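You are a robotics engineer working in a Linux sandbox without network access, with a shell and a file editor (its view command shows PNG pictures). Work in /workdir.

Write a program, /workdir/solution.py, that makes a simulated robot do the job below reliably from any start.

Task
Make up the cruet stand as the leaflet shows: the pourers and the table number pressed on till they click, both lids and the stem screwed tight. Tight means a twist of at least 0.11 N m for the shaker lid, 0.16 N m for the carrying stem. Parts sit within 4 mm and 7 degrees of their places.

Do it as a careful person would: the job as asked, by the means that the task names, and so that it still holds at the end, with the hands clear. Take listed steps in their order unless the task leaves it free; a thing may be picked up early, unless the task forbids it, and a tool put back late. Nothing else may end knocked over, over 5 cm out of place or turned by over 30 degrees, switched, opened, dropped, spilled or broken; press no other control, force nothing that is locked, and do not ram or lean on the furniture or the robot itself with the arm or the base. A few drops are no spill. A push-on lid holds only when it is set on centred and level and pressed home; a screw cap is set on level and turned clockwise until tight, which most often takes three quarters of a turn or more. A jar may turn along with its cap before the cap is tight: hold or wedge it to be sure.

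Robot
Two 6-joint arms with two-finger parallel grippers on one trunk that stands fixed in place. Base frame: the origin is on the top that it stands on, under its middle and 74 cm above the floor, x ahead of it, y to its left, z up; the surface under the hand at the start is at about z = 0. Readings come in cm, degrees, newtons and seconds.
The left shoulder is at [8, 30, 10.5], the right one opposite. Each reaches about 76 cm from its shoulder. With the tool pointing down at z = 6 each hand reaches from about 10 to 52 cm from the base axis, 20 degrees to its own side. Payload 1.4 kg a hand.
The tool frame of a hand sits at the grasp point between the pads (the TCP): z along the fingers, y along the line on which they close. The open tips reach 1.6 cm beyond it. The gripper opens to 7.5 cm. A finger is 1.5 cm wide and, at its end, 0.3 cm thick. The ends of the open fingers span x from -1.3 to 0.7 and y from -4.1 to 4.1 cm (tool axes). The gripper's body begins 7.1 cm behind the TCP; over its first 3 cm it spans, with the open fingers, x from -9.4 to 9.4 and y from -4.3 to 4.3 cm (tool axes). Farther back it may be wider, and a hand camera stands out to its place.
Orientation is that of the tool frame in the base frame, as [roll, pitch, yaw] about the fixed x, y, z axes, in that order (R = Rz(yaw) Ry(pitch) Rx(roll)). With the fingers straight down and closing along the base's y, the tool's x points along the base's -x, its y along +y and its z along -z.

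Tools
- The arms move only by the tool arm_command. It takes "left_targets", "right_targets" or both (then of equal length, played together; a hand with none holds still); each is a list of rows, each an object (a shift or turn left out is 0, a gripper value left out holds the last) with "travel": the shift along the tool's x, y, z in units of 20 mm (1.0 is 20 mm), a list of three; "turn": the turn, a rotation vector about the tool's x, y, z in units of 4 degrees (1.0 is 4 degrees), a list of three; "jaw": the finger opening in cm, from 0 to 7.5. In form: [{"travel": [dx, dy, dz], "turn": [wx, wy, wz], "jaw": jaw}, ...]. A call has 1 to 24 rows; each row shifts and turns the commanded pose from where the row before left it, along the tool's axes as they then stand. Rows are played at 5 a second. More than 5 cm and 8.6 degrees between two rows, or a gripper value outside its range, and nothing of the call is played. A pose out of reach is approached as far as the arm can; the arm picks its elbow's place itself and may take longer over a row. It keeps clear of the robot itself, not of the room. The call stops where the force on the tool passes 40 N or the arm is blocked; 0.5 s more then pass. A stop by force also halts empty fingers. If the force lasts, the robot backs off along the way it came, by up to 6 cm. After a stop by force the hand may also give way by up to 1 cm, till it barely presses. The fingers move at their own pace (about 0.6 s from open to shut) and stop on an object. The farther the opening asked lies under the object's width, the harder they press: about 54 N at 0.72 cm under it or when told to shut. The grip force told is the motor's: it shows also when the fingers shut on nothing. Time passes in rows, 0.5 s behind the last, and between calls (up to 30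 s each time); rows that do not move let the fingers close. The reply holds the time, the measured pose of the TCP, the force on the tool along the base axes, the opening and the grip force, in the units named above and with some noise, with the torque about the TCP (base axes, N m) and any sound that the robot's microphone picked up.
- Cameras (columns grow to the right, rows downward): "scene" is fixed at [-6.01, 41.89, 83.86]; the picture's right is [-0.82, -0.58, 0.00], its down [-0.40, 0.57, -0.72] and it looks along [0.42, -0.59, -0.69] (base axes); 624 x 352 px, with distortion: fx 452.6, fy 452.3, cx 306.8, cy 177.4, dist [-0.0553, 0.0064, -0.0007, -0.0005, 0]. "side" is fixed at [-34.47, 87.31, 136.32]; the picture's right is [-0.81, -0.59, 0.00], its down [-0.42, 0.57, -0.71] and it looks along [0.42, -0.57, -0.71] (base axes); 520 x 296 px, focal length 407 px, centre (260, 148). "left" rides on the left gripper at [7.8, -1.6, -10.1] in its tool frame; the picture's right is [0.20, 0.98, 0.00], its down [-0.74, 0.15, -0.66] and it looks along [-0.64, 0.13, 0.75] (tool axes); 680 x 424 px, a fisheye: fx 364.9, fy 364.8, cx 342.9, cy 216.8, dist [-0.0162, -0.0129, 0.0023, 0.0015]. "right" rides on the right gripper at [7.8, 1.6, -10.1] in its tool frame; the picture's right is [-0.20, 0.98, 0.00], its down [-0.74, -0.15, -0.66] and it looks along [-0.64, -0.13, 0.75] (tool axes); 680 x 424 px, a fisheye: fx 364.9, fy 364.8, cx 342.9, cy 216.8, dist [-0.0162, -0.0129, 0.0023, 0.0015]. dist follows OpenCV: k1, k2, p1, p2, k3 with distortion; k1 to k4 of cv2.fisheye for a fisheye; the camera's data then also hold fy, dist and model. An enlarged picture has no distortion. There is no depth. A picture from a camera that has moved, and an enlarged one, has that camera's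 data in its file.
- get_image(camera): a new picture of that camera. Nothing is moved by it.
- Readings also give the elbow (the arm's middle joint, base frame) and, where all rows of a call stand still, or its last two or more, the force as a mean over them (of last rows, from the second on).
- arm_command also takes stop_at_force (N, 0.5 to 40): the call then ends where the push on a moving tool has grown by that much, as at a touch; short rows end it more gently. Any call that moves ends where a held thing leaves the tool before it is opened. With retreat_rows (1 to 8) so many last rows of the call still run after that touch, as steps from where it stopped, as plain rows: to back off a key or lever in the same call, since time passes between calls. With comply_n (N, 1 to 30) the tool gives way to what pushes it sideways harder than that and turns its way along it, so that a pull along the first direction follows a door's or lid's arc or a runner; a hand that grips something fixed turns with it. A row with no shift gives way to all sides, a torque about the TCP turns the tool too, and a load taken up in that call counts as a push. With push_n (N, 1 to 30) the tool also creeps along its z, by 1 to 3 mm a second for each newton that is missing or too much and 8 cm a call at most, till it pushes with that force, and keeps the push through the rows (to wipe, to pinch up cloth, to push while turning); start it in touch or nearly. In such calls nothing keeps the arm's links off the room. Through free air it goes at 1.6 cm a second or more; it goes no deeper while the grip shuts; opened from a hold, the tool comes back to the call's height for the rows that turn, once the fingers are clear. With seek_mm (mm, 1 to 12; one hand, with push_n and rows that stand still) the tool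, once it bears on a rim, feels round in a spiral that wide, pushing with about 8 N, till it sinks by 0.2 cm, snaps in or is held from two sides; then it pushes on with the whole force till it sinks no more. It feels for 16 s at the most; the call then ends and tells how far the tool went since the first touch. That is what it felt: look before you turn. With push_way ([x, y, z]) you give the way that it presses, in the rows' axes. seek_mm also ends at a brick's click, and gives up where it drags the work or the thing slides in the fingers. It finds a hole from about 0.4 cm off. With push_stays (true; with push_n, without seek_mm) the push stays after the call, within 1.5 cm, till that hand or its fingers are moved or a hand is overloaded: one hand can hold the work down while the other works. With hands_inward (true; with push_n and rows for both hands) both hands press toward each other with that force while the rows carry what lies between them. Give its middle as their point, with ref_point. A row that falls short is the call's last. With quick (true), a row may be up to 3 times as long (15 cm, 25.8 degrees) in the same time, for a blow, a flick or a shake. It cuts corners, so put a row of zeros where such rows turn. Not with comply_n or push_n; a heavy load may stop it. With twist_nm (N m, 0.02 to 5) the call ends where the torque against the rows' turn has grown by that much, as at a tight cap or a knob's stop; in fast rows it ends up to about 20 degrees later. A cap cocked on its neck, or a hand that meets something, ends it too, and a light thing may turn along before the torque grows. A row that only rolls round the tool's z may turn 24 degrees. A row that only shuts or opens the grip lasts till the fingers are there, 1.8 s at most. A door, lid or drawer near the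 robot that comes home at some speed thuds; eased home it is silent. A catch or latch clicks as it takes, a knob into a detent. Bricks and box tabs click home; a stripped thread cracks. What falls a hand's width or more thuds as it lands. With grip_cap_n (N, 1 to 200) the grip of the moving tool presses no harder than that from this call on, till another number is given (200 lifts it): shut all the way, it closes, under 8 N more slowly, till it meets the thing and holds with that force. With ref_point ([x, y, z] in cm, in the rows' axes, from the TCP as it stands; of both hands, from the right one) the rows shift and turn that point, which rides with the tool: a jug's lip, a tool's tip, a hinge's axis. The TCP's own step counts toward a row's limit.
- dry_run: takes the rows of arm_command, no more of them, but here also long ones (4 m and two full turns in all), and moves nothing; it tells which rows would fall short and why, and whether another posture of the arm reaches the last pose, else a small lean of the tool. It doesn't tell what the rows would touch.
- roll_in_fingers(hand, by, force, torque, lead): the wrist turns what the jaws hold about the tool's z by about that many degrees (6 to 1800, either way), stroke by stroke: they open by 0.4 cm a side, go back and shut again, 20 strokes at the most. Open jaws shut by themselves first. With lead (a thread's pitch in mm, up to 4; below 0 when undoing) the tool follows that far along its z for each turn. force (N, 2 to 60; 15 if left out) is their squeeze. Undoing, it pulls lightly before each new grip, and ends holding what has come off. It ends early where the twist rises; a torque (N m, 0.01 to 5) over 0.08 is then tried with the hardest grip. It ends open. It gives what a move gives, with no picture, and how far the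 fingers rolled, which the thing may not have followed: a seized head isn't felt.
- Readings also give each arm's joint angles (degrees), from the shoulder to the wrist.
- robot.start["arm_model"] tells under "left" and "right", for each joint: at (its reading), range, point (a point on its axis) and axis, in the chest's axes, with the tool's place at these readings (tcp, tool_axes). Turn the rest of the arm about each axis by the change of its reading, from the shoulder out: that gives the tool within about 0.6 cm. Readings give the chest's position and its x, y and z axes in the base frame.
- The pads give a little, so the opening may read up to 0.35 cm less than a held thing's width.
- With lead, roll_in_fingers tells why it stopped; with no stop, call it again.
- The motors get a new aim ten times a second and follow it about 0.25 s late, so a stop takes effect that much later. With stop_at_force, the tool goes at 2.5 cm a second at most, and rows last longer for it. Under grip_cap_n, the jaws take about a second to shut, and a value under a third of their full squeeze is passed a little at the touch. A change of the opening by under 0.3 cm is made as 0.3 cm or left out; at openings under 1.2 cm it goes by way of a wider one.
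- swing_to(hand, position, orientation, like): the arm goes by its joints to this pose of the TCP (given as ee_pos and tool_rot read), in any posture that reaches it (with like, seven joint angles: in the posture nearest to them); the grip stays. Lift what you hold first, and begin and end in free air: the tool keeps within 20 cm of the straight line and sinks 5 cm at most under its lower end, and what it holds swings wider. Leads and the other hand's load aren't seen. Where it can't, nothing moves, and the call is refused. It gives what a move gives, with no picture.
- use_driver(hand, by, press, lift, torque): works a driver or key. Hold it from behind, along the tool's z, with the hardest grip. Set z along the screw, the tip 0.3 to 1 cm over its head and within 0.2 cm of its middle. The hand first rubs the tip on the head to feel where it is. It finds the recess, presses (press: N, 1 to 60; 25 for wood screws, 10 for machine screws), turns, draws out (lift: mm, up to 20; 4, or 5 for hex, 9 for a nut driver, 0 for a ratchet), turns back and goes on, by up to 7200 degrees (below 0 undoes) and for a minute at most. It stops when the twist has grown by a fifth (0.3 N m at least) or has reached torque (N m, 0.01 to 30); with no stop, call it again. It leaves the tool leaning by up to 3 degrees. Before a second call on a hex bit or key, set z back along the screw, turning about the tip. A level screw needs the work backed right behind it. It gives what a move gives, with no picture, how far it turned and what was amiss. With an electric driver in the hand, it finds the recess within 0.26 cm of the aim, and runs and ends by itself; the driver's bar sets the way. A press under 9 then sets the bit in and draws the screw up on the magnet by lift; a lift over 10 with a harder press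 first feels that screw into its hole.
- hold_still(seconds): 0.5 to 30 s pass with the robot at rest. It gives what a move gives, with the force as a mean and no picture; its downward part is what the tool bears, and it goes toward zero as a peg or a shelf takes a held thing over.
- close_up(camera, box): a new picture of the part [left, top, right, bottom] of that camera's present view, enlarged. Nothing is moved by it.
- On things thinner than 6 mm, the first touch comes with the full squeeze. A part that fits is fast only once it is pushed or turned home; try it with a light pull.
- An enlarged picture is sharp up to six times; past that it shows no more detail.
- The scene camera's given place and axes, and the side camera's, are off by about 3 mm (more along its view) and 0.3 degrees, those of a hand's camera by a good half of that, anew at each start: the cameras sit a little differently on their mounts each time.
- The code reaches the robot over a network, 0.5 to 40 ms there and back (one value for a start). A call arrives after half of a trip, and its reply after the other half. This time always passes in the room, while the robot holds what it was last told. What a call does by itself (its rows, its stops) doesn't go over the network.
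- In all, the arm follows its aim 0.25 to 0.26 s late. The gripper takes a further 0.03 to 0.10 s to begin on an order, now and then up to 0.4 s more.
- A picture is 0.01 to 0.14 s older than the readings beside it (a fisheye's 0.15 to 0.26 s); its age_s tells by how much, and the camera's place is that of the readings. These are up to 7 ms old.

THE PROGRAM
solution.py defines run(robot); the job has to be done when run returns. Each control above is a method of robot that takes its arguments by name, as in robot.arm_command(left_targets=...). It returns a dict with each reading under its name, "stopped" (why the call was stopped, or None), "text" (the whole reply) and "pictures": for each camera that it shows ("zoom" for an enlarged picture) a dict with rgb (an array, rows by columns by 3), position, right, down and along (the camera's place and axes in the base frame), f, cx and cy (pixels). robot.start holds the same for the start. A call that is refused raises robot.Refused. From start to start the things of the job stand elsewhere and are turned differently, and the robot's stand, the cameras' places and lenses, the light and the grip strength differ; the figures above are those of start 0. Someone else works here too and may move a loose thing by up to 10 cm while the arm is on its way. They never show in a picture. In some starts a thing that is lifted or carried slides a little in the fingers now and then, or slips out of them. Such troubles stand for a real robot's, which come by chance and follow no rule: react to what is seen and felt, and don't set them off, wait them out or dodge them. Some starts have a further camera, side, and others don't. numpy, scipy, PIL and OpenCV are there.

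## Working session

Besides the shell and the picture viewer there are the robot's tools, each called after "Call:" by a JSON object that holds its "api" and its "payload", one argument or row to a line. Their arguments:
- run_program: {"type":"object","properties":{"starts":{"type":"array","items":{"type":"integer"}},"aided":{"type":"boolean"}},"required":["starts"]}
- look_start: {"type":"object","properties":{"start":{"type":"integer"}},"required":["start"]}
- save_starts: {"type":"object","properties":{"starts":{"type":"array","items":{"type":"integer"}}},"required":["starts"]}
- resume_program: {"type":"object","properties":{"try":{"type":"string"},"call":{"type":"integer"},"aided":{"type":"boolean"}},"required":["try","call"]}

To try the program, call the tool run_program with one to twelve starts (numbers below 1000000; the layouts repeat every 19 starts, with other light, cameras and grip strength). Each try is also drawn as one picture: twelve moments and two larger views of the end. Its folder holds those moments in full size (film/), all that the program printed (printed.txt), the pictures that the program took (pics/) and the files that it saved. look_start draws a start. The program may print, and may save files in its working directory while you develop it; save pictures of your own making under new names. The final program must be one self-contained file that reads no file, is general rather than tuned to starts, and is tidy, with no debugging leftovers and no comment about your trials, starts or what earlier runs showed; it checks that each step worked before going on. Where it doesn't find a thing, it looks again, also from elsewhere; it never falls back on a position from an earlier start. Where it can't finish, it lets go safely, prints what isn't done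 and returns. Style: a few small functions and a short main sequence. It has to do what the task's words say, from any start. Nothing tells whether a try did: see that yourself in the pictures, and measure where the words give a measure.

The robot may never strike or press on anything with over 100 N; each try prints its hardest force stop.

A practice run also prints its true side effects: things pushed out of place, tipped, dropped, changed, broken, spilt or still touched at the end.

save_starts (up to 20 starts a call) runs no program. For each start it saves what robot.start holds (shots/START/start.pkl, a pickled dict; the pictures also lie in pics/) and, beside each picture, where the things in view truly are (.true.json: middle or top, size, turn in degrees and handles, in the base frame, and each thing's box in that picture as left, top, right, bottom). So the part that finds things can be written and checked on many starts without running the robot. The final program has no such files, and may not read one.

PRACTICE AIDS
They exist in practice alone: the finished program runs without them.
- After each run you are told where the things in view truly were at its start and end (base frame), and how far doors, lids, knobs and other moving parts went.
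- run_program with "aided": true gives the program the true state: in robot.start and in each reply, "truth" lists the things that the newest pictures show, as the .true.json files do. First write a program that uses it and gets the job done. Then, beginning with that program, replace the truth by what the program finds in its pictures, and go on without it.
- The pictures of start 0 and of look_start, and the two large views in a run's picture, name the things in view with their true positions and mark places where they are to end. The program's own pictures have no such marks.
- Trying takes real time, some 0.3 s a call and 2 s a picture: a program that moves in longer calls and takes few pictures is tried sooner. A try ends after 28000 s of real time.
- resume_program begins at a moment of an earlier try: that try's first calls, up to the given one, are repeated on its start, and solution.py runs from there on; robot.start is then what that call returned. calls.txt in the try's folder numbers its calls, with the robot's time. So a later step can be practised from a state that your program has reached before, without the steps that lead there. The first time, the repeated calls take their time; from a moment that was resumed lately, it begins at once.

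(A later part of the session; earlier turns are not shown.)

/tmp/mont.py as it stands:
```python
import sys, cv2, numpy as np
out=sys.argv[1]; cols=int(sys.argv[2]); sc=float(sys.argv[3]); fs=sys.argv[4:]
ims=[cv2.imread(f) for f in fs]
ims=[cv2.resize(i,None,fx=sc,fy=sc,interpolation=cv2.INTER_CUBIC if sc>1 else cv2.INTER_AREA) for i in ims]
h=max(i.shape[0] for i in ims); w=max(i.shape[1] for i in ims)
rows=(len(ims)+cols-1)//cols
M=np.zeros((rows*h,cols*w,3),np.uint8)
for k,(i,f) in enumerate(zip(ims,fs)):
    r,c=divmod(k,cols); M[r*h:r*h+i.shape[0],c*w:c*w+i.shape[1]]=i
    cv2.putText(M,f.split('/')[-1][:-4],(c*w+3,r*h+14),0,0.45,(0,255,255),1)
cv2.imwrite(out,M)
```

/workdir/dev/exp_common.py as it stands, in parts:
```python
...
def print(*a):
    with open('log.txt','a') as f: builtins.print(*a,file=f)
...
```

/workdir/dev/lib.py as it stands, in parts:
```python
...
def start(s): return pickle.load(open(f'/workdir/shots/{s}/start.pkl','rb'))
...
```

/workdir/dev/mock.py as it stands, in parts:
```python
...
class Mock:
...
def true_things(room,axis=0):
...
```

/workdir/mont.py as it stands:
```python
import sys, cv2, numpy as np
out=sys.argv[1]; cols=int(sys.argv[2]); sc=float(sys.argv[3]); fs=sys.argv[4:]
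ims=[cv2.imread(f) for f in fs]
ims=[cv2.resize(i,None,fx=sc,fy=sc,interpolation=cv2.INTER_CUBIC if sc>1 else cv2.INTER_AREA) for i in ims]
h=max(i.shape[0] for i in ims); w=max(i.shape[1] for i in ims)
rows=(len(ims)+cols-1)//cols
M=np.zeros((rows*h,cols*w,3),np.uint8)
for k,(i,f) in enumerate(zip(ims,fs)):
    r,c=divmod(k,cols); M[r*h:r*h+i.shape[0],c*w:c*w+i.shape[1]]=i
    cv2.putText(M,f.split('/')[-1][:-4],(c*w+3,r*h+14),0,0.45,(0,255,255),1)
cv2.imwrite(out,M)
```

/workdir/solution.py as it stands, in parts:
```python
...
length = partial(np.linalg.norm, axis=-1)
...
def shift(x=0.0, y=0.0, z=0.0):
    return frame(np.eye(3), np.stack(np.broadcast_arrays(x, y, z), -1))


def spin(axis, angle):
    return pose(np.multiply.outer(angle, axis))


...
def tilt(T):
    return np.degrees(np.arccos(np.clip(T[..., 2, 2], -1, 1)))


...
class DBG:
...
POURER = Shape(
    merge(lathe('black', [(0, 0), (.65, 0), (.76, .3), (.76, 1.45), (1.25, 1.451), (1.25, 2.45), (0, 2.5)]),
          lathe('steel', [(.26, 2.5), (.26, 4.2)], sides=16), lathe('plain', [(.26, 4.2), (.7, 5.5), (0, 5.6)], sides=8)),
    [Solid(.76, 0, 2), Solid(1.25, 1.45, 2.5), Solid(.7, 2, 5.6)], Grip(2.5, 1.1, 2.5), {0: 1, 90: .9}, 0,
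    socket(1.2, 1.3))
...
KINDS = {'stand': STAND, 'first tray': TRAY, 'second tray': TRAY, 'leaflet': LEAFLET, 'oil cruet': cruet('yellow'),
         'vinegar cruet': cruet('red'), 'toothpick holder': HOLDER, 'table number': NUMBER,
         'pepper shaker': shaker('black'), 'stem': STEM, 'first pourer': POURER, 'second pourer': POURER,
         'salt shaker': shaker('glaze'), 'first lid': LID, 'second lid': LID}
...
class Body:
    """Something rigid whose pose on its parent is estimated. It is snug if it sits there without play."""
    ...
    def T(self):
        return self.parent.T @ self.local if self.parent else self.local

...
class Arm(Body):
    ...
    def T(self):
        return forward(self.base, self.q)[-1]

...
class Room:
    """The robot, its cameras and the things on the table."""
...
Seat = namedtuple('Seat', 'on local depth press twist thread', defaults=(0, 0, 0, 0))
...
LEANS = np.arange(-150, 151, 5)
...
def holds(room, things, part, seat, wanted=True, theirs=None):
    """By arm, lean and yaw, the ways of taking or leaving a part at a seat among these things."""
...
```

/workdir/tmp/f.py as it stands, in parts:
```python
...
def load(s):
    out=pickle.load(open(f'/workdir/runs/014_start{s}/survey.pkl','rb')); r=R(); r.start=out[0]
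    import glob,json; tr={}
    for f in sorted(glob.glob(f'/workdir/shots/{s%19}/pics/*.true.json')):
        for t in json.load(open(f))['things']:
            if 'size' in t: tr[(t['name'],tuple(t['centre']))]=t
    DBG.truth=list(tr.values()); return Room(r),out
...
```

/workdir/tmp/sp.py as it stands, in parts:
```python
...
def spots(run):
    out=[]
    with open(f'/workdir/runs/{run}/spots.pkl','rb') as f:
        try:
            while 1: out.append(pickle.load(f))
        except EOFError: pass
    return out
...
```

```bash
cd /workdir; cat src/m7_hands.py src/m8_task.py; cat src/x_resume.py; cat tmp/lid.py tmp/n2.py
```

```text
# ---------------------------------------------------------------- picking and placing

COLLAR_GRIPPED = 2.22  # Jaws that read wider on a standing pourer have caught the socket under it too.


def nearest(part, T, local, like):
    """Of the tool poses that hold a part at pose T, however it is turned about its axis, the one most like another."""
    tools = T @ spin(Z, [0, 180] if part.shape.turns else np.arange(360)) @ local
    return tools[np.sum(tools[:, :3, :3] * like[:3, :3], (1, 2)).argmax()]


def grasp_on(part, plan, like):
    return nearest(part, part.T, grasps(part, plan.lean)[0, 0], like)


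def seated(part, seat, slack=1):
    off = inv(seat_pose(seat)) @ part.T
    return length(off[:3, 3]) < .4 * slack and tilt(off) < 6 * slack


def watch(room, arm, at):
    """Look at a point with the working hand, the other hand and the fixed camera. Gives each body's best share."""
    looks = [room.look(arm.camera), room.look(room.other(arm).camera, at), room.look(room.scene, at)]
    return {body: max(look.get(body, 0) for look in looks) for look in looks for body in look}


def confirm(room, arm, thing, at=None):
    """Make sure that a thing is still about where it was, or as it was in the fingers."""
    loose = next(body for body in thing.chain() if not body.snug)
    for doubt, enough in (.2, .4), (1, .27):
        if thing is arm.held:
            thing.loosen(8 * doubt, .8 * doubt)
        else:
            loose.loosen((doubt, doubt, 4 * doubt * bool(loose.shape.turns or lying(loose.T))), (doubt, doubt, .1 * doubt))
        share = watch(room, arm, middle(thing.shape, thing.T) if at is None else at).get(thing, 0)
        DBG.log('  confirm', thing.name, '%.2f' % share, DBG.err(thing))  # dbg
        if share > enough:
            return
    if thing is not arm.held:
        raise Missing(thing)


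def close_on(room, plan, part, like):
    """Bring the open hand round a part, looking on the way, and shut it."""
    arm = plan.arm
    travel(room, arm, coming(grasp_on(part, plan, like), [5])[0])
    room.look(arm.camera)
    for _ in range(3):
        tool = grasp_on(part, plan, like)
        arm.settle(coming(tool, [3])[0], way_in(tool))
        if room.look(arm.camera).get(part, 1) < .2:
            confirm(room, arm, part)
        miss = change(arm.T, coming(grasp_on(part, plan, like), [3])[0])
        DBG.log('  hover', part.name, DBG.err(part), 'miss', miss, 'sd', np.sqrt(np.diag(part.doubt(arm))))  # dbg
        if length(miss[3:]) < .25:
            break
    shut(arm, part, grasp_on(part, plan, like))


def shut(arm, part, tool):
    arm.line(tool)
    arm.grip(0)
    DBG.log('  gripped', part.name, arm.jaw, arm.reply[arm.name + '_grasp_force'], DBG.err(part))  # dbg
    if abs(arm.jaw - part.shape.grip.width + .15) > .45:
        let_go(arm, part)
        raise Missing(part)


def lift(room, arm, part):
    for thing in room.things:
        if thing.parent is part and thing.name == 'socket':
            thing.attach(room.table)
    part.attach(arm)
    arm.held = part
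    part.loosen(2, .15)
    part.constrain(arm, lambda T: np.r_[apply(T, part.shape.grip.height * Z)[1], T[1, 2]], (.04, .015))
    arm.drift(3)
    arm.line(shift(z=3.5) @ arm.T)
    room.look(arm.camera)


def inspect(room, part):
    """Go near a part that has toppled and see just how it lies."""
    cost, tools, *_ = holds(room, room.things, part, Seat(room.table, part.T))
    k = np.unravel_index(cost.argmin(), cost.shape)
    if cost[k] < np.inf:
        room.arms[k[0]].grip(7.5)
        travel(room, room.arms[k[0]], coming(tools[k], [5])[0], short=4)
    find_again(room, part)
    confirm(room, room.arms[k[0]], part)


def fetch(room, plan, part):
    """Take hold of a part, and lift it unless it already is where it is to be fastened."""
    arm, planned = plan.arm, part.T
    there = plan.seat.press and seated(part, plan.seat, 2.5)
    like = plan.place if there else plan.pick
    DBG.log('PLAN', part.name, '%.1f' % plan.cost, plan.arm.name, plan.lean, plan.sweep, plan.seat.on.name, *plan.seat.local[:3, 2:].T)  # dbg
    arm.grip(opening(part))
    travel(room, arm, coming(like, [5])[0], short=6)
    confirm(room, arm, part)
    if length(part.T[:3, 3] - planned[:3, 3]) > 1.5:
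        raise Trouble(f'the {part.name} has moved')
    close_on(room, plan, part, like)
    if there:
        return
    if part.shape is POURER and not lying(part.T) and arm.jaw > COLLAR_GRIPPED:
        arm.grip(opening(part))
        shut(arm, part, shift(z=.25) @ arm.T)
    lift(room, arm, part)


def align(room, plan, part):
    """Hold a part just over its seat, watched by the other hand."""
    arm, helper, seat = plan.arm, room.other(plan.arm), plan.seat

    def aim(height):
        return nearest(part, seat_pose(seat, seat.depth + height), inv(part.local), plan.place)

    travel(room, arm, aim(2.5), short=5)
    if seat.on is room.table:
        return travel(room, arm, aim(1))
    mouth = seat_pose(seat, seat.depth)
    busy = [aim(1), *turned(aim(0), mouth, np.linspace(0, plan.sweep, 4))]
    with suppress(Trouble):
        travel(room, helper, viewpoint(room, helper, mouth[:3, 3] + Z, busy), may_ask=False)
    room.look(helper.camera)
    confirm(room, arm, seat.on, mouth[:3, 3])
    travel(room, arm, aim(2.5))
    confirm(room, arm, part, mouth[:3, 3] + 2 * Z)
    for _ in range(4):
        arm.settle(aim(.7), -Z)
        if watch(room, arm, mouth[:3, 3] + Z).get(part, 1) < .3:
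            confirm(room, arm, part, mouth[:3, 3] + Z)
        off = inv(seat_pose(seat, seat.depth)) @ part.T
        DBG.log('  align', part.name, DBG.err(part), '|', DBG.err(seat.on), 'off', off[:3, 3], 'tilt %.1f' % tilt(off), 'sd', np.sqrt(np.diag(part.doubt(seat.on))))  # dbg
        if length(off[:2, 3]) < .08 and tilt(off) < 1.5 and length(change(arm.T, aim(.7))[:3]) < 2.5:
            break


def turned(tool, axis, angle):
    """A tool's pose after a clockwise turn about the plumb line through a pose."""
    return shift(*axis[:3, 3]) @ spin(Z, -angle) @ shift(*-axis[:3, 3]) @ tool


def set_down(arm, part, seat):
    """Lower a part into its seat till it bears."""
    def height():
        return part.T[2, 3] - seat_pose(seat)[2, 3]

    arm.heard = ''
    arm.line(shift(z=-height()) @ arm.T, pace=.3, press=0)
    arm.line(arm.T, pivot=part.T, press=4)
    DBG.log('  down', part.name, '%.2f' % height(), DBG.err(part), arm.reply[arm.name + '_force'])  # dbg
    if seat.depth and height() > seat.depth - .4:
        arm.line(arm.T, press=0)
        arm.line(shift(z=2) @ arm.T)
        raise Trouble(f'the {part.name} did not go into its place')
    arm.held = None
    part.attach(seat.on)
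    part.loosen((1.5, 1.5, 0), .15)
    if seat.press:
        part.constrain(seat.on, lambda T: np.r_[T[:2, 3] - seat.local[:2, 3], T[:2, 2]], (.08, .08, .03, .03))
        part.snug = True


def let_go(arm, part):
    arm.line(arm.T, press=0)
    arm.grip(opening(part))
    arm.line(coming(arm.T, [5])[0], pace=1)


# ---------------------------------------------------------------- fastening

def click(plan, part):
    """Press a part on, harder and harder, till it is heard to click."""
    arm = plan.arm
    for force in range(8, 37, 4):
        if 'snap' not in arm.heard:
            arm.line(arm.T, pivot=part.T, press=force)
            DBG.show('pushed %d' % force, arm, part, plan.seat.on)  # dbg
    if 'snap' not in arm.heard:
        raise Trouble(f'the {part.name} did not click')


def stroke(plan, part, angle):
    """Turn a part under a light press. Tells whether the twist stopped the hand."""
    arm = plan.arm
    arm.line(arm.T, pivot=part.T, press=10)
    stopped = arm.line(turned(arm.T, part.T, angle), turn=angle / 18, pivot=part.T, press=10, twist_nm=.3)
    DBG.show('turned %s' % stopped, arm, part, plan.seat.on)  # dbg
    return 'torque' in (stopped or '')


def wedged_stroke(plan, part):
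    """Turn a lid while its shaker is jammed against the floor and the side of its ring. Gives the mean twist."""
    arm, seat, twists = plan.arm, plan.seat, []
    inwards = unit((seat.on.parent.T[:3, 3] - part.T[:3, 3]) * [1, 1, 0])
    for angle in 0, *[plan.sweep / 4] * 4:
        arm.line(turned(arm.T, part.T, angle), pivot=part.T, press=seat.press, way=inwards / 3.2 - Z)
        twists.append(arm.reply[arm.name + '_moment'][2])
    DBG.show('wedged %s' % twists, arm, part, seat.on)  # dbg
    return np.mean(twists[1:])


def regrip(room, plan, part):
    """Open the fingers, turn them back round a part and shut them again."""
    arm = plan.arm
    arm.line(arm.T, press=0)
    arm.grip(part.shape.grip.width + 1.2)
    back = heading((grasp_on(part, plan, plan.place) @ inv(arm.T))[:3, 0])
    arm.line(turned(arm.T, part.T, -back), turn=7.5, pivot=part.T)
    part.loosen(0, (0, 0, .05))
    if part.shape is LID:
        part.parent.loosen(0, (.08, .08, 0))
    room.look(arm.camera)
    shut(arm, part, grasp_on(part, plan, plan.place))


def screw(room, plan, part):
    """Turn a part clockwise, stroke by stroke, till two strokes running meet the seat's twist."""
    met = 0
    for gone in range(0, plan.seat.thread + 900, plan.sweep):
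        if part.shape is LID and gone + plan.sweep > plan.seat.thread:
            tight = wedged_stroke(plan, part) > plan.seat.twist
        else:
            tight = stroke(plan, part, 30 if met else plan.sweep) and part.shape is not LID
        met = (met + 1) * tight
        if met == 2:
            return
        regrip(room, plan, part)
    raise Trouble(f'the {part.name} did not get tight')
# ---------------------------------------------------------------- the job

def steps(things):
    """The parts and their seats, in the leaflet's order."""
    stand, stem = things['stand'], things['stem']

    def in_ring(colour):
        return Seat(stand, shift(*RINGS[colour][:2], .9), 1.6)

    yield stem, Seat(stand, shift(*STUD, 1.45), 1.15, press=12, twist=.3, thread=1450)
    yield things['oil cruet'], in_ring('yellow')
    yield things['vinegar cruet'], in_ring('red')
    for pourer, below in ('first pourer', 'oil cruet'), ('second pourer', 'vinegar cruet'):
        yield things[pourer], Seat(things[below], shift(z=9.15), 1.45, press=24)
    yield things['salt shaker'], in_ring('white')
    yield things['pepper shaker'], in_ring('black')
    for lid, below in ('first lid', 'salt shaker'), ('second lid', 'pepper shaker'):
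        yield things[lid], Seat(things[below], shift(z=4.95), 1.1, press=25, twist=.125, thread=470)
    yield things['toothpick holder'], in_ring('green')
    yield things['table number'], Seat(stem, shift(z=13.1) @ spin(Z, -heading((inv(stand.T) @ stem.T)[:3, 0])), 1.2, press=24)


def attempt(room, plan, part):
    """Bring a part that is in the fingers to its seat, fasten it, let go and look at it."""
    arm, seat = plan.arm, plan.seat
    if arm.held:
        align(room, plan, part)
        set_down(arm, part, seat)
    try:
        if seat.twist:
            screw(room, plan, part)
        elif seat.press:
            click(plan, part)
    finally:
        if arm.jaw < part.shape.grip.width + .5:
            let_go(arm, part)
    part.loosen((1, 1, 0), (.03, .03, .15) if part.snug else .15)
    watch(room, arm, middle(part.shape, part.T))
    DBG.show('done', arm, part, seat.on)  # dbg


def mount(room, part, seat, later=()):
    """Get a part fast on its seat, trying again after whatever goes wrong.
    If its turn only comes later, it is at most moved to a handier place."""
    plan, reason = None, 'it does not stay in its place'
    for _ in range(8):
        try:
            for thing in sorted(room.things, key=lambda thing: len(thing.chain())):
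                if thing.misses > 1 and (thing.shape.grip or thing.shape is STAND) and thing.parent not in room.arms:
                    find_again(room, thing)
            if not (plan and plan.arm.held):
                if tilt(part.T) > 45:
                    inspect(room, part)
                plan = plan_move(room, part, seat, later)
                if later and plan.seat.on is not room.table:
                    return
                fetch(room, plan, part)
            attempt(room, plan, part)
            if plan.seat.press:
                return
            confirm(room, plan.arm, part)
            if later or plan.seat is seat and seated(part, seat):
                return
        except (Trouble, room.robot.Refused) as trouble:
            reason = trouble
            DBG.log('TROUBLE', trouble)  # dbg
    if plan and plan.arm.held:
        attempt(room, plan._replace(place=plan.pick, seat=Seat(room.table, plan.pick @ part.local)), part)
    if not later:
        raise Trouble(f'{part.name}: {reason}')


def lay_out(room, things):
    """While the stand is bare, move the parts that lie where they could hardly be taken later."""
    future = {name: copy(thing) for name, thing in things.items()}
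    for part, seat in steps(future):
        if tilt(part.T) > 45:
            mount(room, things[part.name], seat, list(future.values()))
        part.parent, part.local = seat.on, seat.local


def run(robot):
    robot = DBG.wrap(robot)  # dbg
    room = Room(robot)
    things = survey(room)
    lay_out(room, things)
    for part, seat in steps(things):
        try:
            mount(room, part, seat)
        except Trouble as trouble:
            print('Not done:', trouble)
    for arm in room.arms:
        travel(room, arm, arm.home)
    for camera in room.cameras: room.snap(camera)  # dbg
    DBG.log('FINAL', *['\n   %s %s' % (p.name, (t := DBG.true(p)) and (apply(inv(things['stand'].T), t['centre']).round(1), t['yaw'], t['tilt'])) for p, _ in steps(things)])  # dbg


def revive(robot, back=()):
    """Dev only: rebuild the room from the truth."""
    for hand in back:
        robot.arm_command(**{hand + '_targets': [dict(travel=[0, 0, -.6])] * 5 + [{}]})
    start = dict(robot.hold_still(seconds=.5)); start['pictures'] = {}
    robot = DBG.wrap(robot)
    for c in 'left', 'right', 'scene':
        start['pictures'][c] = robot.get_image(camera=c)['pictures'][c]
    start['arm_model'] = {h: {'point': [[6, y, 0]]} for h, y in (('left', 30), ('right', -30))}
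    start['chest position'] = [0, 0, 10.5]
    type(robot).start = start
    room = Room(robot)
    things = {}

    def add():
        for name, shape in KINDS.items():
            if name in things:
                continue
            if name == 'leaflet':
                if 'stand' not in things: continue
                T = things['stand'].T @ pose(29 * Y, (17, 0, 0)); doubt = spread(1, (1, 2, .3))
            else:
                key = next(k for k in DBG.NAMES if k in name.split(' '))
                c = sorted([t for t in DBG.truth if t['name'] == DBG.NAMES[key] and 'size' in t and not any(b.shape is shape and length(middle(shape, b.T) - t['centre']) < 2 for b in things.values())], key=lambda t: (-t['centre'][2] // 3, -t['centre'][1]))
                if not c: continue
                t = c[0]
                T = shift(*t['centre']) @ spin(Z, t['yaw'] + (90 if t['tilt'] < 45 else -90)) @ spin(Y, t['tilt'] * (t['tilt'] > 45)) @ shift(z=-t['size'][2] / 2)
                doubt = spread((.3, .3, 1), (.1, .1, .05)) if t['tilt'] < 45 else spread(5, .2)
            things[name] = Body(room.table, T, doubt, shape, name); room.things.append(things[name])
    add()
    for arm in room.arms:
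        arm.line(shift(z=max(0, 20 - arm.T[2, 3])) @ arm.T, pace=1.5)
    for c in 'left', 'right', 'scene':
        robot.get_image(camera=c)
    add()
    for arm in room.arms:
        travel(room, arm, arm.lookout(heading(np.array([38, -12, 0]) - arm.base) + 20 * arm.side))
        for c in arm.name, 'scene':
            robot.get_image(camera=c)
        add()
    for part, seat in steps(things):
        if seated(part, seat, 3):
            part.attach(seat.on)
        elif part.shape.socket and not lying(part.T):
            room.things.append(Body(part, np.eye(4), np.zeros(6), part.shape.socket, 'socket'))
    for k in range(2):
        for arm in room.arms:
            travel(room, arm, arm.lookout(heading(things['stand'].T[:3, 3] - arm.base) + 15 * k * arm.side)); room.look(arm.camera)
        room.look(room.scene, things['stand'].T[:3, 3], 20)
    DBG.log('revived', [(n, DBG.err(t), t.parent.name) for n, t in things.items() if n != 'leaflet'][:3])
    return room, things
import sys,re,numpy as np
for f in sys.argv[1:]:
    cur=None; out=[]
    for l in open(f+'/log.txt'):
        if 'PLAN' in l:
            cur=None
            if ' lid ' in l: w=l.split(); cur=dict(n=w[2],arm=w[5],lean=w[6],sweep=int(w[7]),r=[],m=[]); out.append(cur)
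        elif cur and re.search('## (turned|wedged)',l):
            y=re.findall(r'\] (-?\d+) \d+ \|',l)
            if len(y)==2: cur['r'].append(int(y[0])-int(y[1]))
            if 'wedged' in l: cur['m'].append(round(np.mean(eval(re.search(r'wedged (\[.*?\])',l)[1])[1:]),2).item()); cur['F']=re.search(r'\] (\[.*?\])',l[l.index('wedged'):])[1]
    for c in out:
        if c['r']:
            r=np.unwrap(c['r'],period=360); print(f[-7:],c['n'],c['arm'],c['lean'],c['sweep'],'total',r[0]+c['sweep']-r[-1],(r[-7:]-r[-1]).astype(int),c['m'][-5:],c.get('F'))
import sys,pickle
exec(open('../solution.py').read()); exec(open('../dev/mock.py').read())
DBG.log=lambda *a:None
out=[]
with open('../runs/019_start67/spots.pkl','rb') as f:
    try:
        while 1: out.append(pickle.load(f))
    except EOFError: pass
m=Mock(10); DBG.truth=m.start['truth']; room=Room(m); P=true_things(room); part=P['table number']
name,ids,area,things,truth=out[-1]
room.things=[Body(room.table,T,np.zeros(6),KINDS.get(n) or POURER.socket,n) for n,T in things]+[part]
print([(t.name,t.T[:3,3].round(1)) for t in room.things if t.name in('socket','first tray','second tray','stand','stem','leaflet')])
D={t.name:t for t in room.things}; seat=list(steps(D))[-1][1]
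part.local=shift(-.5,-.4,0)@part.local
now=holds(room,room.things,part,Seat(room.table,part.T)); end=holds(room,room.things,part,seat)
for h in now,end: print([[(l,round(c,1)) for l,c in zip(LEANS.tolist(),a.min(1).tolist()) if c<np.inf] for a in h.cost])
R=list(rests(room,part)); print(len(R),{tuple(middle(part.shape,r.local)[:2].round().tolist()) for r in R})
ok=[]
for r in R:
    th=holds(room,room.things,part,r,np.minimum(now.cost,end.cost).min(2)<np.inf); a,b=carry(room,now,th,r).cost,carry(room,th,end,seat).cost
    if a+b<np.inf: ok.append((round(a),round(b),middle(part.shape,r.local)[:2].round(),round(heading(r.local[:3,2]))))
print(ok)
```

```bash
cd /workdir/runs; ls | tail -8; d=019_start57; ls $d | grep -v '^v[0-9]' | head -30; ls $d/pics | wc -l; wc -l $d/calls.txt; awk '{print $3}' $d/calls.txt | sed 's/(.*//' | sort | uniq -c | sort -rn | head; head -5 $d/calls.txt | cut -c1-200; for d in 019_*; do stat -c '%y' $d/v001*.jpg $d/log.txt | cut -c12-19 | tr '\n' ' '; echo $d; done; df -h /workdir | tail -1; du -sh /workdir/runs
```

```text
017_start52
018_start52
019_start57
019_start60
019_start61
019_start64
019_start67
019_start71
calls.txt
film
film.png
log.txt
p001.pkl
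p002.pkl
p003.pkl
p004.pkl
p005.pkl
p006.pkl
p007.pkl
p008.pkl
p009.pkl
p010.pkl
p011.pkl
p012.pkl
p013.pkl
p014.pkl
p015.pkl
p016.pkl
p017.pkl
p018.pkl
p019.pkl
p020.pkl
p021.pkl
p022.pkl
p023.pkl
p024.pkl
p025.pkl
p026.pkl
1052
1167 019_start57/calls.txt
   1167 s
1 0.1 s close_up
2 0.1 s close_up
3 0.1 s close_up
4 2.9 s arm_command
5 6.4 s arm_command
05:51:04 06:48:41 019_start57
05:51:06 06:44:06 019_start60
05:51:26 06:40:16 019_start61
05:51:24 06:44:45 019_start64
05:51:06 07:10:18 019_start67
05:51:06 06:45:57 019_start71
/dev/vda        252G  4.5G   77G   6% /
3.0G	/workdir/runs
```

```bash
cd /workdir/runs; for d in 019_*; do echo == $d; grep -E 'PLAN|TROUBLE' $d/log.txt | cut -c1-110 | awk '{printf "%s; ", $0} END {print ""}' | sed 's/PLAN //g; s/\[ *0\. *0\. *1\. *\]//g' | cut -c1-1800; done
```

```text
== 019_start57
[34|92] second pourer 19.1 left 90 0  [-1.  0.  0.] [ 22.77 -14.     1.25]; [67|157] table number 20.6 right 110 0  [ 0.    0.97 -0.26] [ 20.   -32.29   1.55]; [92|205] stem 4.4 right 40 120 stand  [3.   0.   1.45]; [138|261] TROUBLE the stem did not go into its place; [265|474] oil cruet 2.2 left 45 0 stand  [3.  6.2 0.9]; [311|524] vinegar cruet 4.9 right 50 0 stand  [ 3.  -6.2  0.9]; [381|602] first pourer 2.7 right 25 0 oil cruet  [0.   0.   9.15]; [444|686] second pourer 7.0 right 55 0 vinegar cruet  [0.   0.   9.15]; [486|744] salt shaker 2.5 right 40 0 stand  [-3.8  6.2  0.9]; [528|790] pepper shaker 2.8 right 40 0 stand  [-3.8 -6.2  0.9]; [568|838] TROUBLE the pepper shaker did not go into its place; [603|866] TROUBLE the pepper shaker did not go into its place; [647|894] first lid 14.6 right -10 60 salt shaker  [0.   0.   4.95]; [796|1112] second lid 23.0 right 30 45 pepper shaker  [0.   0.   4.95]; [1001|1413] toothpick holder 5.4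 right 50 0 stand  [-4.   0.   0.9]; [1085|1520] table number 11.3 right 75 0 stem  [ 0.   0.  13.1]; [1129|1575] TROUBLE the table number did not go into its place; 
== 019_start60
[24|79] first pourer 22.6 right 130 0  [0.87 0.5  0.  ] [17.6   8.61  1.25]; [69|172] stem 4.5 right 40 120 stand  [3.   0.   1.45]; [225|431] oil cruet 2.0 left 40 0 stand  [3.  6.2 0.9]; [263|475] vinegar cruet 5.1 right 45 0 stand  [ 3.  -6.2  0.9]; [329|551] first pourer 8.3 left 70 0 oil cruet  [0.   0.   9.15]; [377|615] second pourer 4.9 left 40 0 vinegar cruet  [0.   0.   9.15]; [423|680] salt shaker 2.5 right 45 0 stand  [-3.8  6.2  0.9]; [469|744] pepper shaker 2.5 right 40 0 stand  [-3.8 -6.2  0.9]; [511|791] first lid 18.8 right 35 60 salt shaker  [0.   0.   4.95]; [649|1005] second lid 14.9 right -5 60 pepper shaker  [0.   0.   4.95]; [816|1254] toothpick holder 5.1 left 45 0 stand  [-4.   0.   0.9]; [889|1332] table number 20.2 right -95 0  [-0.48 -0.84 -0.26] [21.14 11.98  1.55]; [926|1413] table number 9.9 left 80 0 stem  [ 0.   0.  13.1]; 
== 019_start61
[24|69] table number 21.3 right 125 0  [-0.48  0.84 -0.26] [ 21.14 -19.98   1.55]; [48|109] stem 4.3 right 40 135 stand  [3.   0.   1.45]; [185|341] oil cruet 3.3 left 50 0 stand  [3.  6.2 0.9]; [228|395] vinegar cruet 4.1 right 50 0 stand  [ 3.  -6.2  0.9]; [313|478] first pourer 2.4 right 25 0 oil cruet  [0.   0.   9.15]; [366|552] second pourer 2.6 right 25 0 vinegar cruet  [0.   0.   9.15]; [411|618] salt shaker 2.5 right 40 0 stand  [-3.8  6.2  0.9]; [453|674] pepper shaker 2.7 right 40 0 stand  [-3.8 -6.2  0.9]; [491|717] first lid 14.4 right -10 60 salt shaker  [0.   0.   4.95]; [630|929] second lid 21.3 right -10 30 pepper shaker  [0.   0.   4.95]; [654|954] TROUBLE the second lid is not where it was; [666|969] second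 lid 15.9 right 35 75 pepper shaker  [0.   0.   4.95]; [817|1192] toothpick holder 5.9 right 40 0 stand  [-4.   0.   0.9]; [826|1208] TROUBLE the toothpick holder is not where it was; [838|1225] toothpick holder 6.3 right 45 0 stand  [-4.   0.   0.9]; [919|1306] table number 11.7 right 75 0 stem  [ 0.   0.  13.1]; 
== 019_start64
[24|76] first pourer 13.0 right 115 0  [0. 1. 0.] [ 20.   -16.77   1.25]; [55|135] table number 19.4 right 110 0  [-0.84  0.48 -0.26] [21.98 -7.14  1.55]; [80|181] stem 4.5 right 45 120 stand  [3.   0.   1.45]; [122|235] TROUBLE the stem did not go into its place; [260|458] oil cruet 2.1 left 40 0 stand  [3.  6.2 0.9]; [311|519] vinegar cruet 4.5 right 50 0 stand  [ 3.  -6.2  0.9]; [373|585] first pourer 7.6 right 75 0 oil cruet  [0.   0.   9.15]; [416|651] second pourer 5.1 left 35 0 vinegar cruet  [0.   0.   9.15]; [464|715] salt shaker 2.5 right 45 0 stand  [-3.8  6.2  0.9]; [517|782] pepper shaker 2.5 right -20 0 stand  [-3.8 -6.2  0.9]; [564|834] first lid 26.3 right 15 30 salt shaker  [0.   0.   4.95]; [793|1169] second lid 15.7 right -5 60 pepper shaker  [0.   0.   4.95]; [927|1364] toothpick holder 5.3 right 50 0 stand  [-4.   0.   0.9]; [992|1440] table number 9.5 right 75 0 stem  [ 0.   0.  13.1]; 
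== 019_start67
[24|82] first pourer 19.3 right 120 0  [-0.5   0.87  0.  ] [ 21.39 -16.4    1.25]; [67|161] TROUBLE no way to take the table number; [82|188] TROUBLE no way to take the table number; [97|218] TROUBLE no way to take the table number; [112|246] TROUBLE no way to take the table number; [127|274] TROUBLE no way to take the table number; [142|301] TROUBLE no way to take the table number; [157|329] TROUBLE no way to take the table number; [172|356] TROUBLE no way to take the table number; [172|356] stem 4.3 right 35 120 stand  [3.   0.   1.45]; [324|617] oil cruet 2.2 left 45 0 stand  [3.  6.2 0.9]; [376|683] vinegar cruet 3.4 right -25 0 stand  [ 3.  -6.2  0.9]; [438|778] first pourer 7.8 right 70 0 oil cruet  [0.   0.   9.15]; [482|835] second pourer 2.6 right 25 0 vinegar cruet  [0.   0.   9.15]; [526|901] salt shaker 7.4 right 45 0 stand  [-3.8  6.2  0.9]; [571|976] pepper shaker 2.8 right 40 0 stand  [-3.8 -6.2  0.9]; [612|1021] pepper shaker 2.9 right 45 0 stand  [-3.8 -6.2  0.9]; [662|1064] first lid 17.4 right 0 45 salt shaker  [0.   0.   4.95]; [839|1335] second lid 30.0 right -5 15 pepper shaker  [0.   0.   4.95]; [1374|2111] toothpick holder 5.4 right 45 0 stand  [-4.   0.   0.9]; [1443|2197] TROUBLE no way to take the table number; [1458|2222] TROUBLE no way to take the table number; [1473|2247] TROUBLE no way to take the table number; [1488|2273] TROUBLE no way to take the table number; [1503|2298] TROUBLE no way to take the table number; [1518|2324] TROUBLE no way to take the table number; [1533|2349] TROUBLE no way to take the table number; [1548|2375] TROUBLE no way to take the table number; 
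== 019_start71
[24|65] second pourer 12.7 left 110 0  [-0.5  -0.87  0.  ] [21.39  4.4   1.25]; [55|122] table number 38.1 right -60 0  [-0.97  0.   -0.26] [ 22.29 -10.     1.55]; [70|166] TROUBLE the right arm was stopped: out of reach; [71|167] TROUBLE the right arm was stopped: out of reach; [72|168] TROUBLE the right arm was stopped: out of reach; [73|169] TROUBLE the right arm was stopped: out of reach; [74|170] TROUBLE the right arm was stopped: out of reach; [75|171] TROUBLE the right arm was stopped: out of reach; [76|172] TROUBLE the right arm was stopped: out of reach; [77|173] TROUBLE the right arm was stopped: out of reach; [88|192] stem 4.4 right 40 120 stand  [3.   0.   1.45]; [234|431] oil cruet 1.8 left 40 0 stand  [3.  6.2 0.9]; [274|477] vinegar cruet 3.3 right 35 0 stand  [ 3.  -6.2  0.9]; [327|532] first pourer 3.8 left 25 0 oil cruet  [0.   0.   9.15]; [390|618] second pourer 8.0 right -50 0 vinegar cruet  [0.   0.   9.15]; [435|677] salt shaker 2.7 right 45 0 stand  [-3.8  6.2  0.9]; [487|743] pepper shaker 2.4 right -20 0 stand  [-3.8 -6.2  0.9]; [503|759] TROUBLE the pepper shaker is not where it was; [516|780] pepper shaker 2.4 right 40 0 stand  [-3.8 -6.2  0.9]; [566|839] first lid 15.4 right -5 75 salt shaker  [0.   0.   4.95]; [684|1022] second lid 15.2 right -5 45 pepper shaker  [0.   0.   4.95]; [719|1066] TROUBLE the second lid did not go into its place; [739|1082] TROUBLE the second lid did not go into its place; [767|1105] TROUBLE the second lid did not go into its place; [791|1124] TROUBLE the second lid did not go into its place; [929|1327] toothpick holder 5.4 right 50 0 stand  [-4.   0.   0.9]; [984|1401] table number 24.0 right -85 0  [-0.84  0.48 -0.26] [ 21.98 -11.14   1.55]; [1021|1465] table number 9.5 right 75 0 stem  [ 0.   0.  13.1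]; 
```

```bash
cd /workdir/runs; grep -h ' down ' 019_*/log.txt | awk '{print $3,$4,$5,$6}' | sed 's/first //; s/second //' | grep -E 'stem|lid|number' | awk '{k=$1; if($1=="table"){v=$3}else{v=$2}; a[k]=a[k]" "v} END{for(k in a) print k, a[k]}'; for d in 019_*; do grep -A11 FINAL $d/log.txt | tail -1; done; sed -n '/^\[6[0-9]|/,/^\[72|/p' 019_start71/log.txt | cut -c1-330 | head -20; grep -E 'toothpick' 019_start61/log.txt | grep -v ' look ' | head -8 | cut -c1-200;  grep -E 'pepper' 019_start71/log.txt | grep -v ' look ' | head -9 | cut -c1-200
```

```text
table  0.39 0.92 0.12 -0.00 0.15 0.14 0.07 0.50 0.12 -0.24 0.06 0.44
lid  0.44 0.56 0.37 0.51 0.43 0.49 0.34 0.69 0.39 0.45 0.46 1.05 0.94 0.85 0.73 0.68
stem  1.20 0.40 0.25 0.32 1.20 0.39 0.34 0.35
   table number (array([ 2. , -0.8, 17.2]), 90.0, 0)
   table number (array([ 2.6,  0.6, 17.1]), 91.0, 0)
   table number (array([ 2.4,  0.7, 17.2]), 91.0, 0)
   table number (array([ 2.1,  0.1, 17.2]), 90.0, 0)
   table number (array([  6.7, -14.7,   1.6]), 117.0, 95)
   table number (array([ 2.4, -0.9, 17.2]), 89.0, 0)
[61|136] look 36 right |u|=4.4 first_tray:0.71/55 leaflet:0.68/43 vinegar_cruet:0.37/93 pepper_shaker:0.59/19 stem:0.60/91 salt_shaker:0.58/56 table_number:0.77/48 f:0.67/66 f:0.81/66
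[63|138] look 37 right |u|=4.5 first_tray:0.62/42 leaflet:0.60/39 vinegar_cruet:0.34/93 stem:0.61/71 salt_shaker:0.72/41 table_number:0.70/49 f:0.69/66 f:0.78/66
[63|138]   hover table number [ 0.58  0.15 -0.07] tilt 104/105 miss [ 0.25  0.4  -0.04 -0.02  0.08  0.08] sd [0.28 0.34 0.4  0.04 0.03 0.05]
[65|142]   gripped table number 4.29 59.8 [ 0.48  0.15 -0.07] tilt 104/104
[67|144] look 38 right |u|=2.9 first_tray:0.76/59 leaflet:0.63/30 vinegar_cruet:0.30/59 stem:0.65/87 salt_shaker:0.55/27 table_number:0.57/56 f:0.63/51 f:0.74/55
[70|166]   call r {} pos [20.31, -11.54, 3.64] F [-0.7, -1.9, -1.5] M [-0.02, -0.01, -0.03] {'right hand out of reach, approached as far as the arm can': 'row 5 (row 5: the arm would meet the other arm; short by 0.9 cm and 3.0 degrees)'}
[70|166] TROUBLE the right arm was stopped: out of reach
[71|167]   call r {} pos [20.26, -11.52, 3.61] F [0.9, -0.3, -0.2] M [0.01, 0.04, 0.01] {'right hand out of reach, approached as far as the arm can': 'row 1 (row 1: the arm would meet the other arm; short by 0.3 cm and 1.0 degrees)'}
[71|167] TROUBLE the right arm was stopped: out of reach
[72|168]   call r {} pos [20.27, -11.52, 3.61] F [0.5, -1.0, 0.4] M [0.01, 0.01, 0.0] {'right hand out of reach, approached as far as the arm can': 'row 1 (row 1: the arm would meet the other arm; short by 0.4 cm and 1.0 degrees)'}
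[16|34] located toothpick holder 0.52/0.00 [ 1.12 -0.12 -0.  ] tilt 0/0 yaw 0 -90.0
[817|1192] PLAN toothpick holder 5.9 right 40 0 stand [0. 0. 1.] [-4.   0.   0.9]
[824|1208]   confirm toothpick holder 0.02 [ 0.76 -0.38  0.06] tilt 1/0
[826|1208]   confirm toothpick holder 0.02 [ 0.76 -0.38  0.06] tilt 1/0
[826|1208] TROUBLE the toothpick holder is not where it was
[829|1208] located toothpick holder 0.11/0.04 [ 0.52 -1.37 -1.7 ] tilt 90/0 axis -135 -90.0
[838|1225] located toothpick holder 0.53/0.00 [ 0.86 -0.5  -0.  ] tilt 0/0 yaw 0 -90.0
[838|1225] PLAN toothpick holder 6.3 right 45 0 stand [0. 0. 1.] [-4.   0.   0.9]
[16|31] located pepper shaker 0.65/0.18 [ 0.58 -0.04  0.  ] tilt 0/0 yaw 0 -90.0
[487|743] PLAN pepper shaker 2.4 right -20 0 stand [0. 0. 1.] [-3.8 -6.2  0.9]
[493|754]   confirm pepper shaker 0.49 [ 1.    0.47 -0.15] tilt 1/0
[500|759]   confirm pepper shaker 0.08 [-4.7  -5.23 -0.15] tilt 1/0
[503|759]   confirm pepper shaker 0.03 [-4.7  -5.23 -0.15] tilt 1/0
[503|759] TROUBLE the pepper shaker is not where it was
[506|759] located pepper shaker 0.30/0.18 [0.34 0.51 0.  ] tilt 0/0 yaw 0 -73.0
[516|780] located pepper shaker 0.63/0.00 [0.72 0.9  0.  ] tilt 0/0 yaw 0 -73.0
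[516|780] PLAN pepper shaker 2.4 right 40 0 stand [0. 0. 1.] [-3.8 -6.2  0.9]
```

```bash
cd /workdir/runs; grep -E 'number' 019_start67/log.txt | grep -v ' look ' | head -12 | cut -c1-200; sed -n '/^\[5[0-9]|/,/^\[68|/p' 019_start67/log.txt | grep ' look ' | cut -c1-220 | tail -14; cat ../dev/mock.py | head -70
```

```text
[16|46] located table number 0.41/0.00 [-0.47  0.13 -0.2 ] tilt 105/95 axis 30 117.0
[55|143] located table number 0.40/0.00 [-0.98 -0.16 -0.2 ] tilt 105/95 axis 30 117.0
[64|161] located table number 0.41/0.00 [-0.59 -0.36 -0.2 ] tilt 105/95 axis 15 117.0
[67|161]   confirm table number 0.58 [-0.67 -0.33 -0.26] tilt 104/95
[67|161] TROUBLE no way to take the table number
[70|161] located table number 0.37/0.00 [-0.03 -0.15 -0.2 ] tilt 105/95 axis 15 117.0
[79|188] located table number 0.43/0.00 [-0.56 -0.43 -0.2 ] tilt 105/95 axis 15 117.0
[82|188]   confirm table number 0.71 [-0.58 -0.29 -0.02] tilt 94/95
[82|188] TROUBLE no way to take the table number
[85|188] located table number 0.37/0.00 [-0.19 -0.24 -0.2 ] tilt 105/95 axis 15 117.0
[94|218] located table number 0.43/0.00 [ 0.02 -0.39 -0.2 ] tilt 105/95 axis 15 117.0
[97|218]   confirm table number 0.69 [-0.54 -0.32 -0.02] tilt 95/95
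[50|136] look 27 scene |u|=2.1 stand:0.41/106 first_tray:0.87/30 first_pourer:0.63/56 f:0.57/61
[53|143] look 28 left |u|=3.3 stand:0.33/138 first_tray:0.82/113 second_tray:0.81/8 leaflet:0.58/63 oil_cruet:0.53/29 vinegar_cruet:0.50/25 toothpick_holder:0.34/37 second_pourer:0.64/23 salt_shaker:0.47/27 first_pourer:
[54|143] look 29 right |u|=3.3 stand:0.57/363 first_tray:0.88/49 second_tray:0.49/46 leaflet:0.69/50 oil_cruet:0.66/20 vinegar_cruet:0.46/11 second_pourer:0.64/20 salt_shaker:0.28/74 f:0.68/68 f:0.76/68
[55|143] look 30 scene |u|=4.0 stand:0.51/261 first_tray:0.86/55 second_tray:0.80/76 leaflet:0.71/83 oil_cruet:0.60/13 vinegar_cruet:0.51/56 pepper_shaker:0.60/25 stem:0.73/46 salt_shaker:0.64/36 first_pourer:0.81/23 f:0
[57|152] look 31 left |u|=7.2 stand:0.37/175 first_tray:0.78/134 second_tray:0.77/23 leaflet:0.37/41 oil_cruet:0.45/55 vinegar_cruet:0.43/12 toothpick_holder:0.33/37 second_pourer:0.57/23 salt_shaker:0.36/23 first_pourer
[59|154] look 32 left |u|=4.8 stand:0.38/114 first_tray:0.78/117 second_tray:0.89/47 leaflet:0.36/22 oil_cruet:0.53/59 vinegar_cruet:0.54/49 toothpick_holder:0.32/37 pepper_shaker:0.69/19 stem:0.64/18 second_pourer:0.65/
[61|158] look 33 right |u|=5.2 stand:0.59/360 first_tray:0.75/43 second_tray:0.79/136 leaflet:0.66/87 vinegar_cruet:0.64/19 pepper_shaker:0.67/45 salt_shaker:0.38/23 first_lid:0.56/24 second_lid:0.51/21 f:0.55/68 f:0.82/
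[63|161] look 34 right |u|=4.4 stand:0.63/110 second_tray:0.77/132 leaflet:0.68/61 pepper_shaker:0.67/44 stem:0.68/63 salt_shaker:0.51/43 first_lid:0.58/23 second_lid:0.50/25 f:0.62/68 f:0.76/68
[64|161] look 35 scene |u|=2.9 stand:0.49/261 first_tray:0.86/55 second_tray:0.88/114 leaflet:0.71/83 oil_cruet:0.57/13 vinegar_cruet:0.53/56 pepper_shaker:0.65/27 stem:0.76/47 salt_shaker:0.69/36 first_lid:0.67/11 secon
[65|161] look 36 right |u|=4.1 stand:0.64/109 second_tray:0.78/128 leaflet:0.69/61 pepper_shaker:0.66/45 stem:0.67/63 salt_shaker:0.48/44 first_lid:0.49/22 second_lid:0.51/23 table_number:0.58/34 f:0.63/68 f:0.76/68
[66|161] look 37 left |u|=4.3 stand:0.36/181 second_tray:0.65/24 stem:0.46/36 table_number:0.11/48 f:0.28/18
[67|161] look 38 scene |u|=3.1 stand:0.45/185 second_tray:0.75/34 leaflet:0.72/30 pepper_shaker:0.68/17 stem:0.42/5 salt_shaker:0.60/74 table_number:0.52/47
[68|161] look 39 left |u|=3.4 stand:0.40/113 first_tray:0.78/119 second_tray:0.88/49 leaflet:0.38/22 oil_cruet:0.53/56 vinegar_cruet:0.57/50 toothpick_holder:0.33/37 pepper_shaker:0.75/18 stem:0.48/31 second_pourer:0.65/
# ideal robot for planner tests: exec after solution code
class Mock:
    class Refused(Exception): pass
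    def __init__(s,n):
        s.start=pickle.load(open(f'/workdir/shots/{n}/start.pkl','rb')); s.T={h:read_pose(s.start,h) for h in('left','right')}; s.jaw=dict(left=7.5,right=7.5); s.width=0; s.rows=0; s.tw=0
        import glob,json; out={}
        for f in sorted(glob.glob(f'/workdir/shots/{n}/pics/*.true.json')):
            for t in json.load(open(f))['things']: out[(t['name'],tuple(t['centre']))]=t
        s.start['truth']=list(out.values())
    def arm_command(s,**kw):
        r={'stopped':None,'text':'','heard':'snap'}
        if 'twist_nm' in kw:
            s.tw+=1
            if s.tw%3!=1: r['stopped']='twist'
        for h in s.T:
            for row in kw.get(h+'_targets',[]):
                tr,tu=np.array(row.get('travel',[0,0,0]))*2,np.array(row.get('turn',[0,0,0]))*4; assert length(tr)<5 and length(tu)<8.6,(tr,tu); s.rows+=1
                s.T[h]=s.T[h]@pose(tu,tr); s.jaw[h]=row.get('jaw',s.jaw[h]) or s.width
            r.update({h+'_ee_pos':s.T[h][:3,3],h+'_tool_rot':Rotation.from_matrix(s.T[h][:3,:3]).as_euler('xyz',degrees=True),h+'_grip_width':s.jaw[h],h+'_grasp_force':0,h+'_force':[0,0,0],h+'_moment':[0,0,0]})
        return r
def true_things(room,axis=0):
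    tr=[t for t in DBG.truth if 'size' in t]; P={}; used=[]
    for name,shape in KINDS.items():
        if shape is LEAFLET: T=P['stand'].T@pose(29*Y,(17,0,0))
        else:
            key=next(k for k in DBG.NAMES if k in name.split()); t=next(t for t in tr if t['name']==DBG.NAMES[key] and not any(length(np.subtract(t['centre'],u))<.5 for u in used)); used.append(t['centre'])
            T=shift(*t['centre'])@spin(Z,(t['yaw']+90 if t['tilt']<9 else t['yaw']-90 if shape is NUMBER else axis))@spin(Y,t['tilt'])@shift(z=-t['size'][2]/2)
        P[name]=Body(room.table,T,spread(0,.3),shape,name); room.things.append(P[name])
    for thing in P.values():
        if thing.shape.socket and tilt(thing.T)<45: room.things.append(Body(thing,np.eye(4),np.zeros(6),thing.shape.socket,'socket'))
    return P
```

```bash
cd /workdir/runs; grep -h ' down ' 019_*/log.txt | sed 's/first //; s/second //; s/ cruet//; s/ shaker//; s/ holder//' | awk '{print $3,$4}' | grep -vE 'stem|lid|table' | awk '{a[$1]=a[$1]" "$2} END{for(k in a) print k, a[k]}'; cd ../tmp; cat > n3.py <<'E'
import sys,pickle
exec(open('../solution.py').read()); exec(open('../dev/mock.py').read())
DBG.log=lambda *a:None
out=[]
with open('../runs/019_start67/spots.pkl','rb') as f:
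    try:
        while 1: out.append(pickle.load(f))
    except EOFError: pass
m=Mock(10); DBG.truth=m.start['truth']; room=Room(m); P=true_things(room); part=P['table number']; T0=part.local
for k in (19,21,-1):
  name,ids,area,things,truth=out[k]
  room.things=[Body(room.table,T,np.zeros(6),KINDS.get(n) or POURER.socket,n) for n,T in things]+[part]
  D={t.name:t for t in room.things}; print(name,D['second tray'].T[:3,3],tilt(D['second tray'].T))
  for dz in 0,-.1,-.25:
   for roll in 0,6,-6:
    part.local=shift(-.55,-.3,dz)@T0@spin(Z,roll)
    now=holds(room,room.things,part,Seat(room.table,part.T))
    print(dz,roll,[[(l,round(c)) for l,c in zip(LEANS.tolist(),a.min(1).tolist()) if c<np.inf][::2] for a in now.cost][1])
E
export OMP_NUM_THREADS=1 OPENBLAS_NUM_THREADS=1; python3 n3.py
```

```text
oil  0.19 0.12 -0.09 0.16 0.31 0.00
toothpick  0.65 0.11 0.43 0.29 0.57 0.05
vinegar  0.10 -0.09 0.04 0.07 -0.08 0.06
salt  0.40 -0.14 -0.09 -0.04 0.64 -0.08
pepper  1.22 1.30 -0.06 -0.13 -0.05 -0.01 0.81 -0.11 -0.08
pourer  -0.22 0.24 0.34 -0.01 0.31 0.26 0.23 0.23 0.47 0.23 0.31 0.04 0.10 0.16 0.20 0.15 0.10
table number [ 35.93 -50.06   0.17] 0.6696799718513677
0 0 [(90, 25), (100, 4), (110, 3), (120, 3), (130, 3), (140, 12)]
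0 6 [(95, 7), (105, 5), (115, 6), (125, 9), (135, 14)]
0 -6 [(95, 9), (105, 4), (115, 3), (125, 3), (135, 5)]
-0.1 0 [(90, 32), (100, 4), (110, 3), (120, 4), (130, 4), (140, 16)]
-0.1 6 [(95, 8), (105, 10), (115, 17), (125, 23), (135, 29)]
-0.1 -6 [(95, 15), (105, 4), (115, 3), (125, 3), (135, 6)]
-0.25 0 [(90, 42), (100, 6), (110, 5), (120, 5), (130, 6), (140, 24)]
-0.25 6 [(95, 25), (105, 32), (115, 39), (125, 46), (135, 52)]
-0.25 -6 [(95, 25), (105, 5), (115, 4), (125, 5), (135, 7)]
table number [ 35.93 -50.09   0.19] 0.6237708065160916
0 0 [(90, 25), (100, 4), (110, 3), (120, 3), (130, 4), (140, 13)]
0 6 [(95, 7), (105, 6), (115, 6), (125, 12), (135, 17)]
0 -6 [(95, 9), (105, 4), (115, 3), (125, 3), (135, 5)]
-0.1 0 [(90, 32), (100, 4), (110, 4), (120, 4), (130, 4), (140, 17)]
-0.1 6 [(95, 9), (105, 13), (115, 20), (125, 26), (135, 32)]
-0.1 -6 [(95, 15), (105, 4), (115, 3), (125, 3), (135, 5)]
-0.25 0 [(90, 42), (100, 6), (110, 5), (120, 5), (130, 6), (140, 25)]
-0.25 6 [(95, 28), (105, 35), (115, 42), (125, 49)]
-0.25 -6 [(95, 25), (105, 5), (115, 4), (125, 5), (135, 7)]
table number [ 35.36 -50.44   0.18] 0.631468531410716
0 0 [(90, 5), (100, 4), (110, 4), (120, 4), (130, 4), (140, 4)]
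0 6 [(95, 6), (105, 6), (115, 6), (125, 10), (135, 14), (145, 17)]
0 -6 [(85, 8), (95, 6), (105, 6), (115, 7), (125, 6), (135, 6), (145, 28)]
-0.1 0 [(90, 6), (100, 4), (110, 5), (120, 5), (130, 5), (140, 5)]
-0.1 6 [(95, 7), (105, 11), (115, 19), (125, 25), (135, 29), (145, 31)]
-0.1 -6 [(85, 8), (95, 6), (105, 7), (115, 7), (125, 7), (135, 7), (145, 34)]
-0.25 0 [(90, 7), (100, 6), (110, 6), (120, 6), (130, 6), (140, 6)]
-0.25 6 [(95, 25), (105, 33), (115, 41), (125, 47), (135, 51)]
-0.25 -6 [(85, 10), (95, 7), (105, 8), (115, 9), (125, 9), (135, 8), (145, 42)]
```

```bash
cd /workdir/tmp; cat > n4.py <<'E'
import sys,pickle
exec(open('../solution.py').read()); exec(open('../dev/mock.py').read())
DBG.log=lambda *a:None
out=[]
with open('../runs/019_start67/spots.pkl','rb') as f:
    try:
        while 1: out.append(pickle.load(f))
    except EOFError: pass
m=Mock(10); DBG.truth=m.start['truth']; room=Room(m); P=true_things(room); part=P['table number']; T0=part.local
print([t for t in DBG.truth if t['name']=='table number'][0]['centre'],[(t['centre'],t['yaw']) for t in out[-1][4] if t['name']=='table number' and 'size' in t], T0)
for k in (19,-1):
  name,ids,area,things,truth=out[k]
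  print([(n,T[:3,3].round(1).tolist()) for n,T in things if length(T[:2,3]-T0[:2,3])<16])
E
python3 n4.py; cd ../runs/019_start67; python3 ../../mont.py /tmp/m.jpg 2 1 v036_right.jpg v038_scene.jpg
```

```text
[43.9, -37.9, 1.5] [([43.8, -37.9, 1.5], 117.0)] [[ -0.08  -0.45   0.89  41.68]
 [ -0.04   0.89   0.45 -39.03]
 [ -1.     0.    -0.09   1.72]
 [  0.     0.     0.     1.  ]]
[('second tray', [35.9, -50.1, 0.2]), ('pepper shaker', [35.3, -51.2, 0.3]), ('salt shaker', [48.5, -31.1, -0.0])]
[('second tray', [35.4, -50.4, 0.2]), ('vinegar cruet', [40.4, -29.3, 0.9]), ('pepper shaker', [33.6, -29.0, 0.8]), ('stem', [40.6, -23.1, 1.5]), ('second pourer', [40.6, -29.4, 10.2]), ('second lid', [33.7, -29.0, 5.9])]
```

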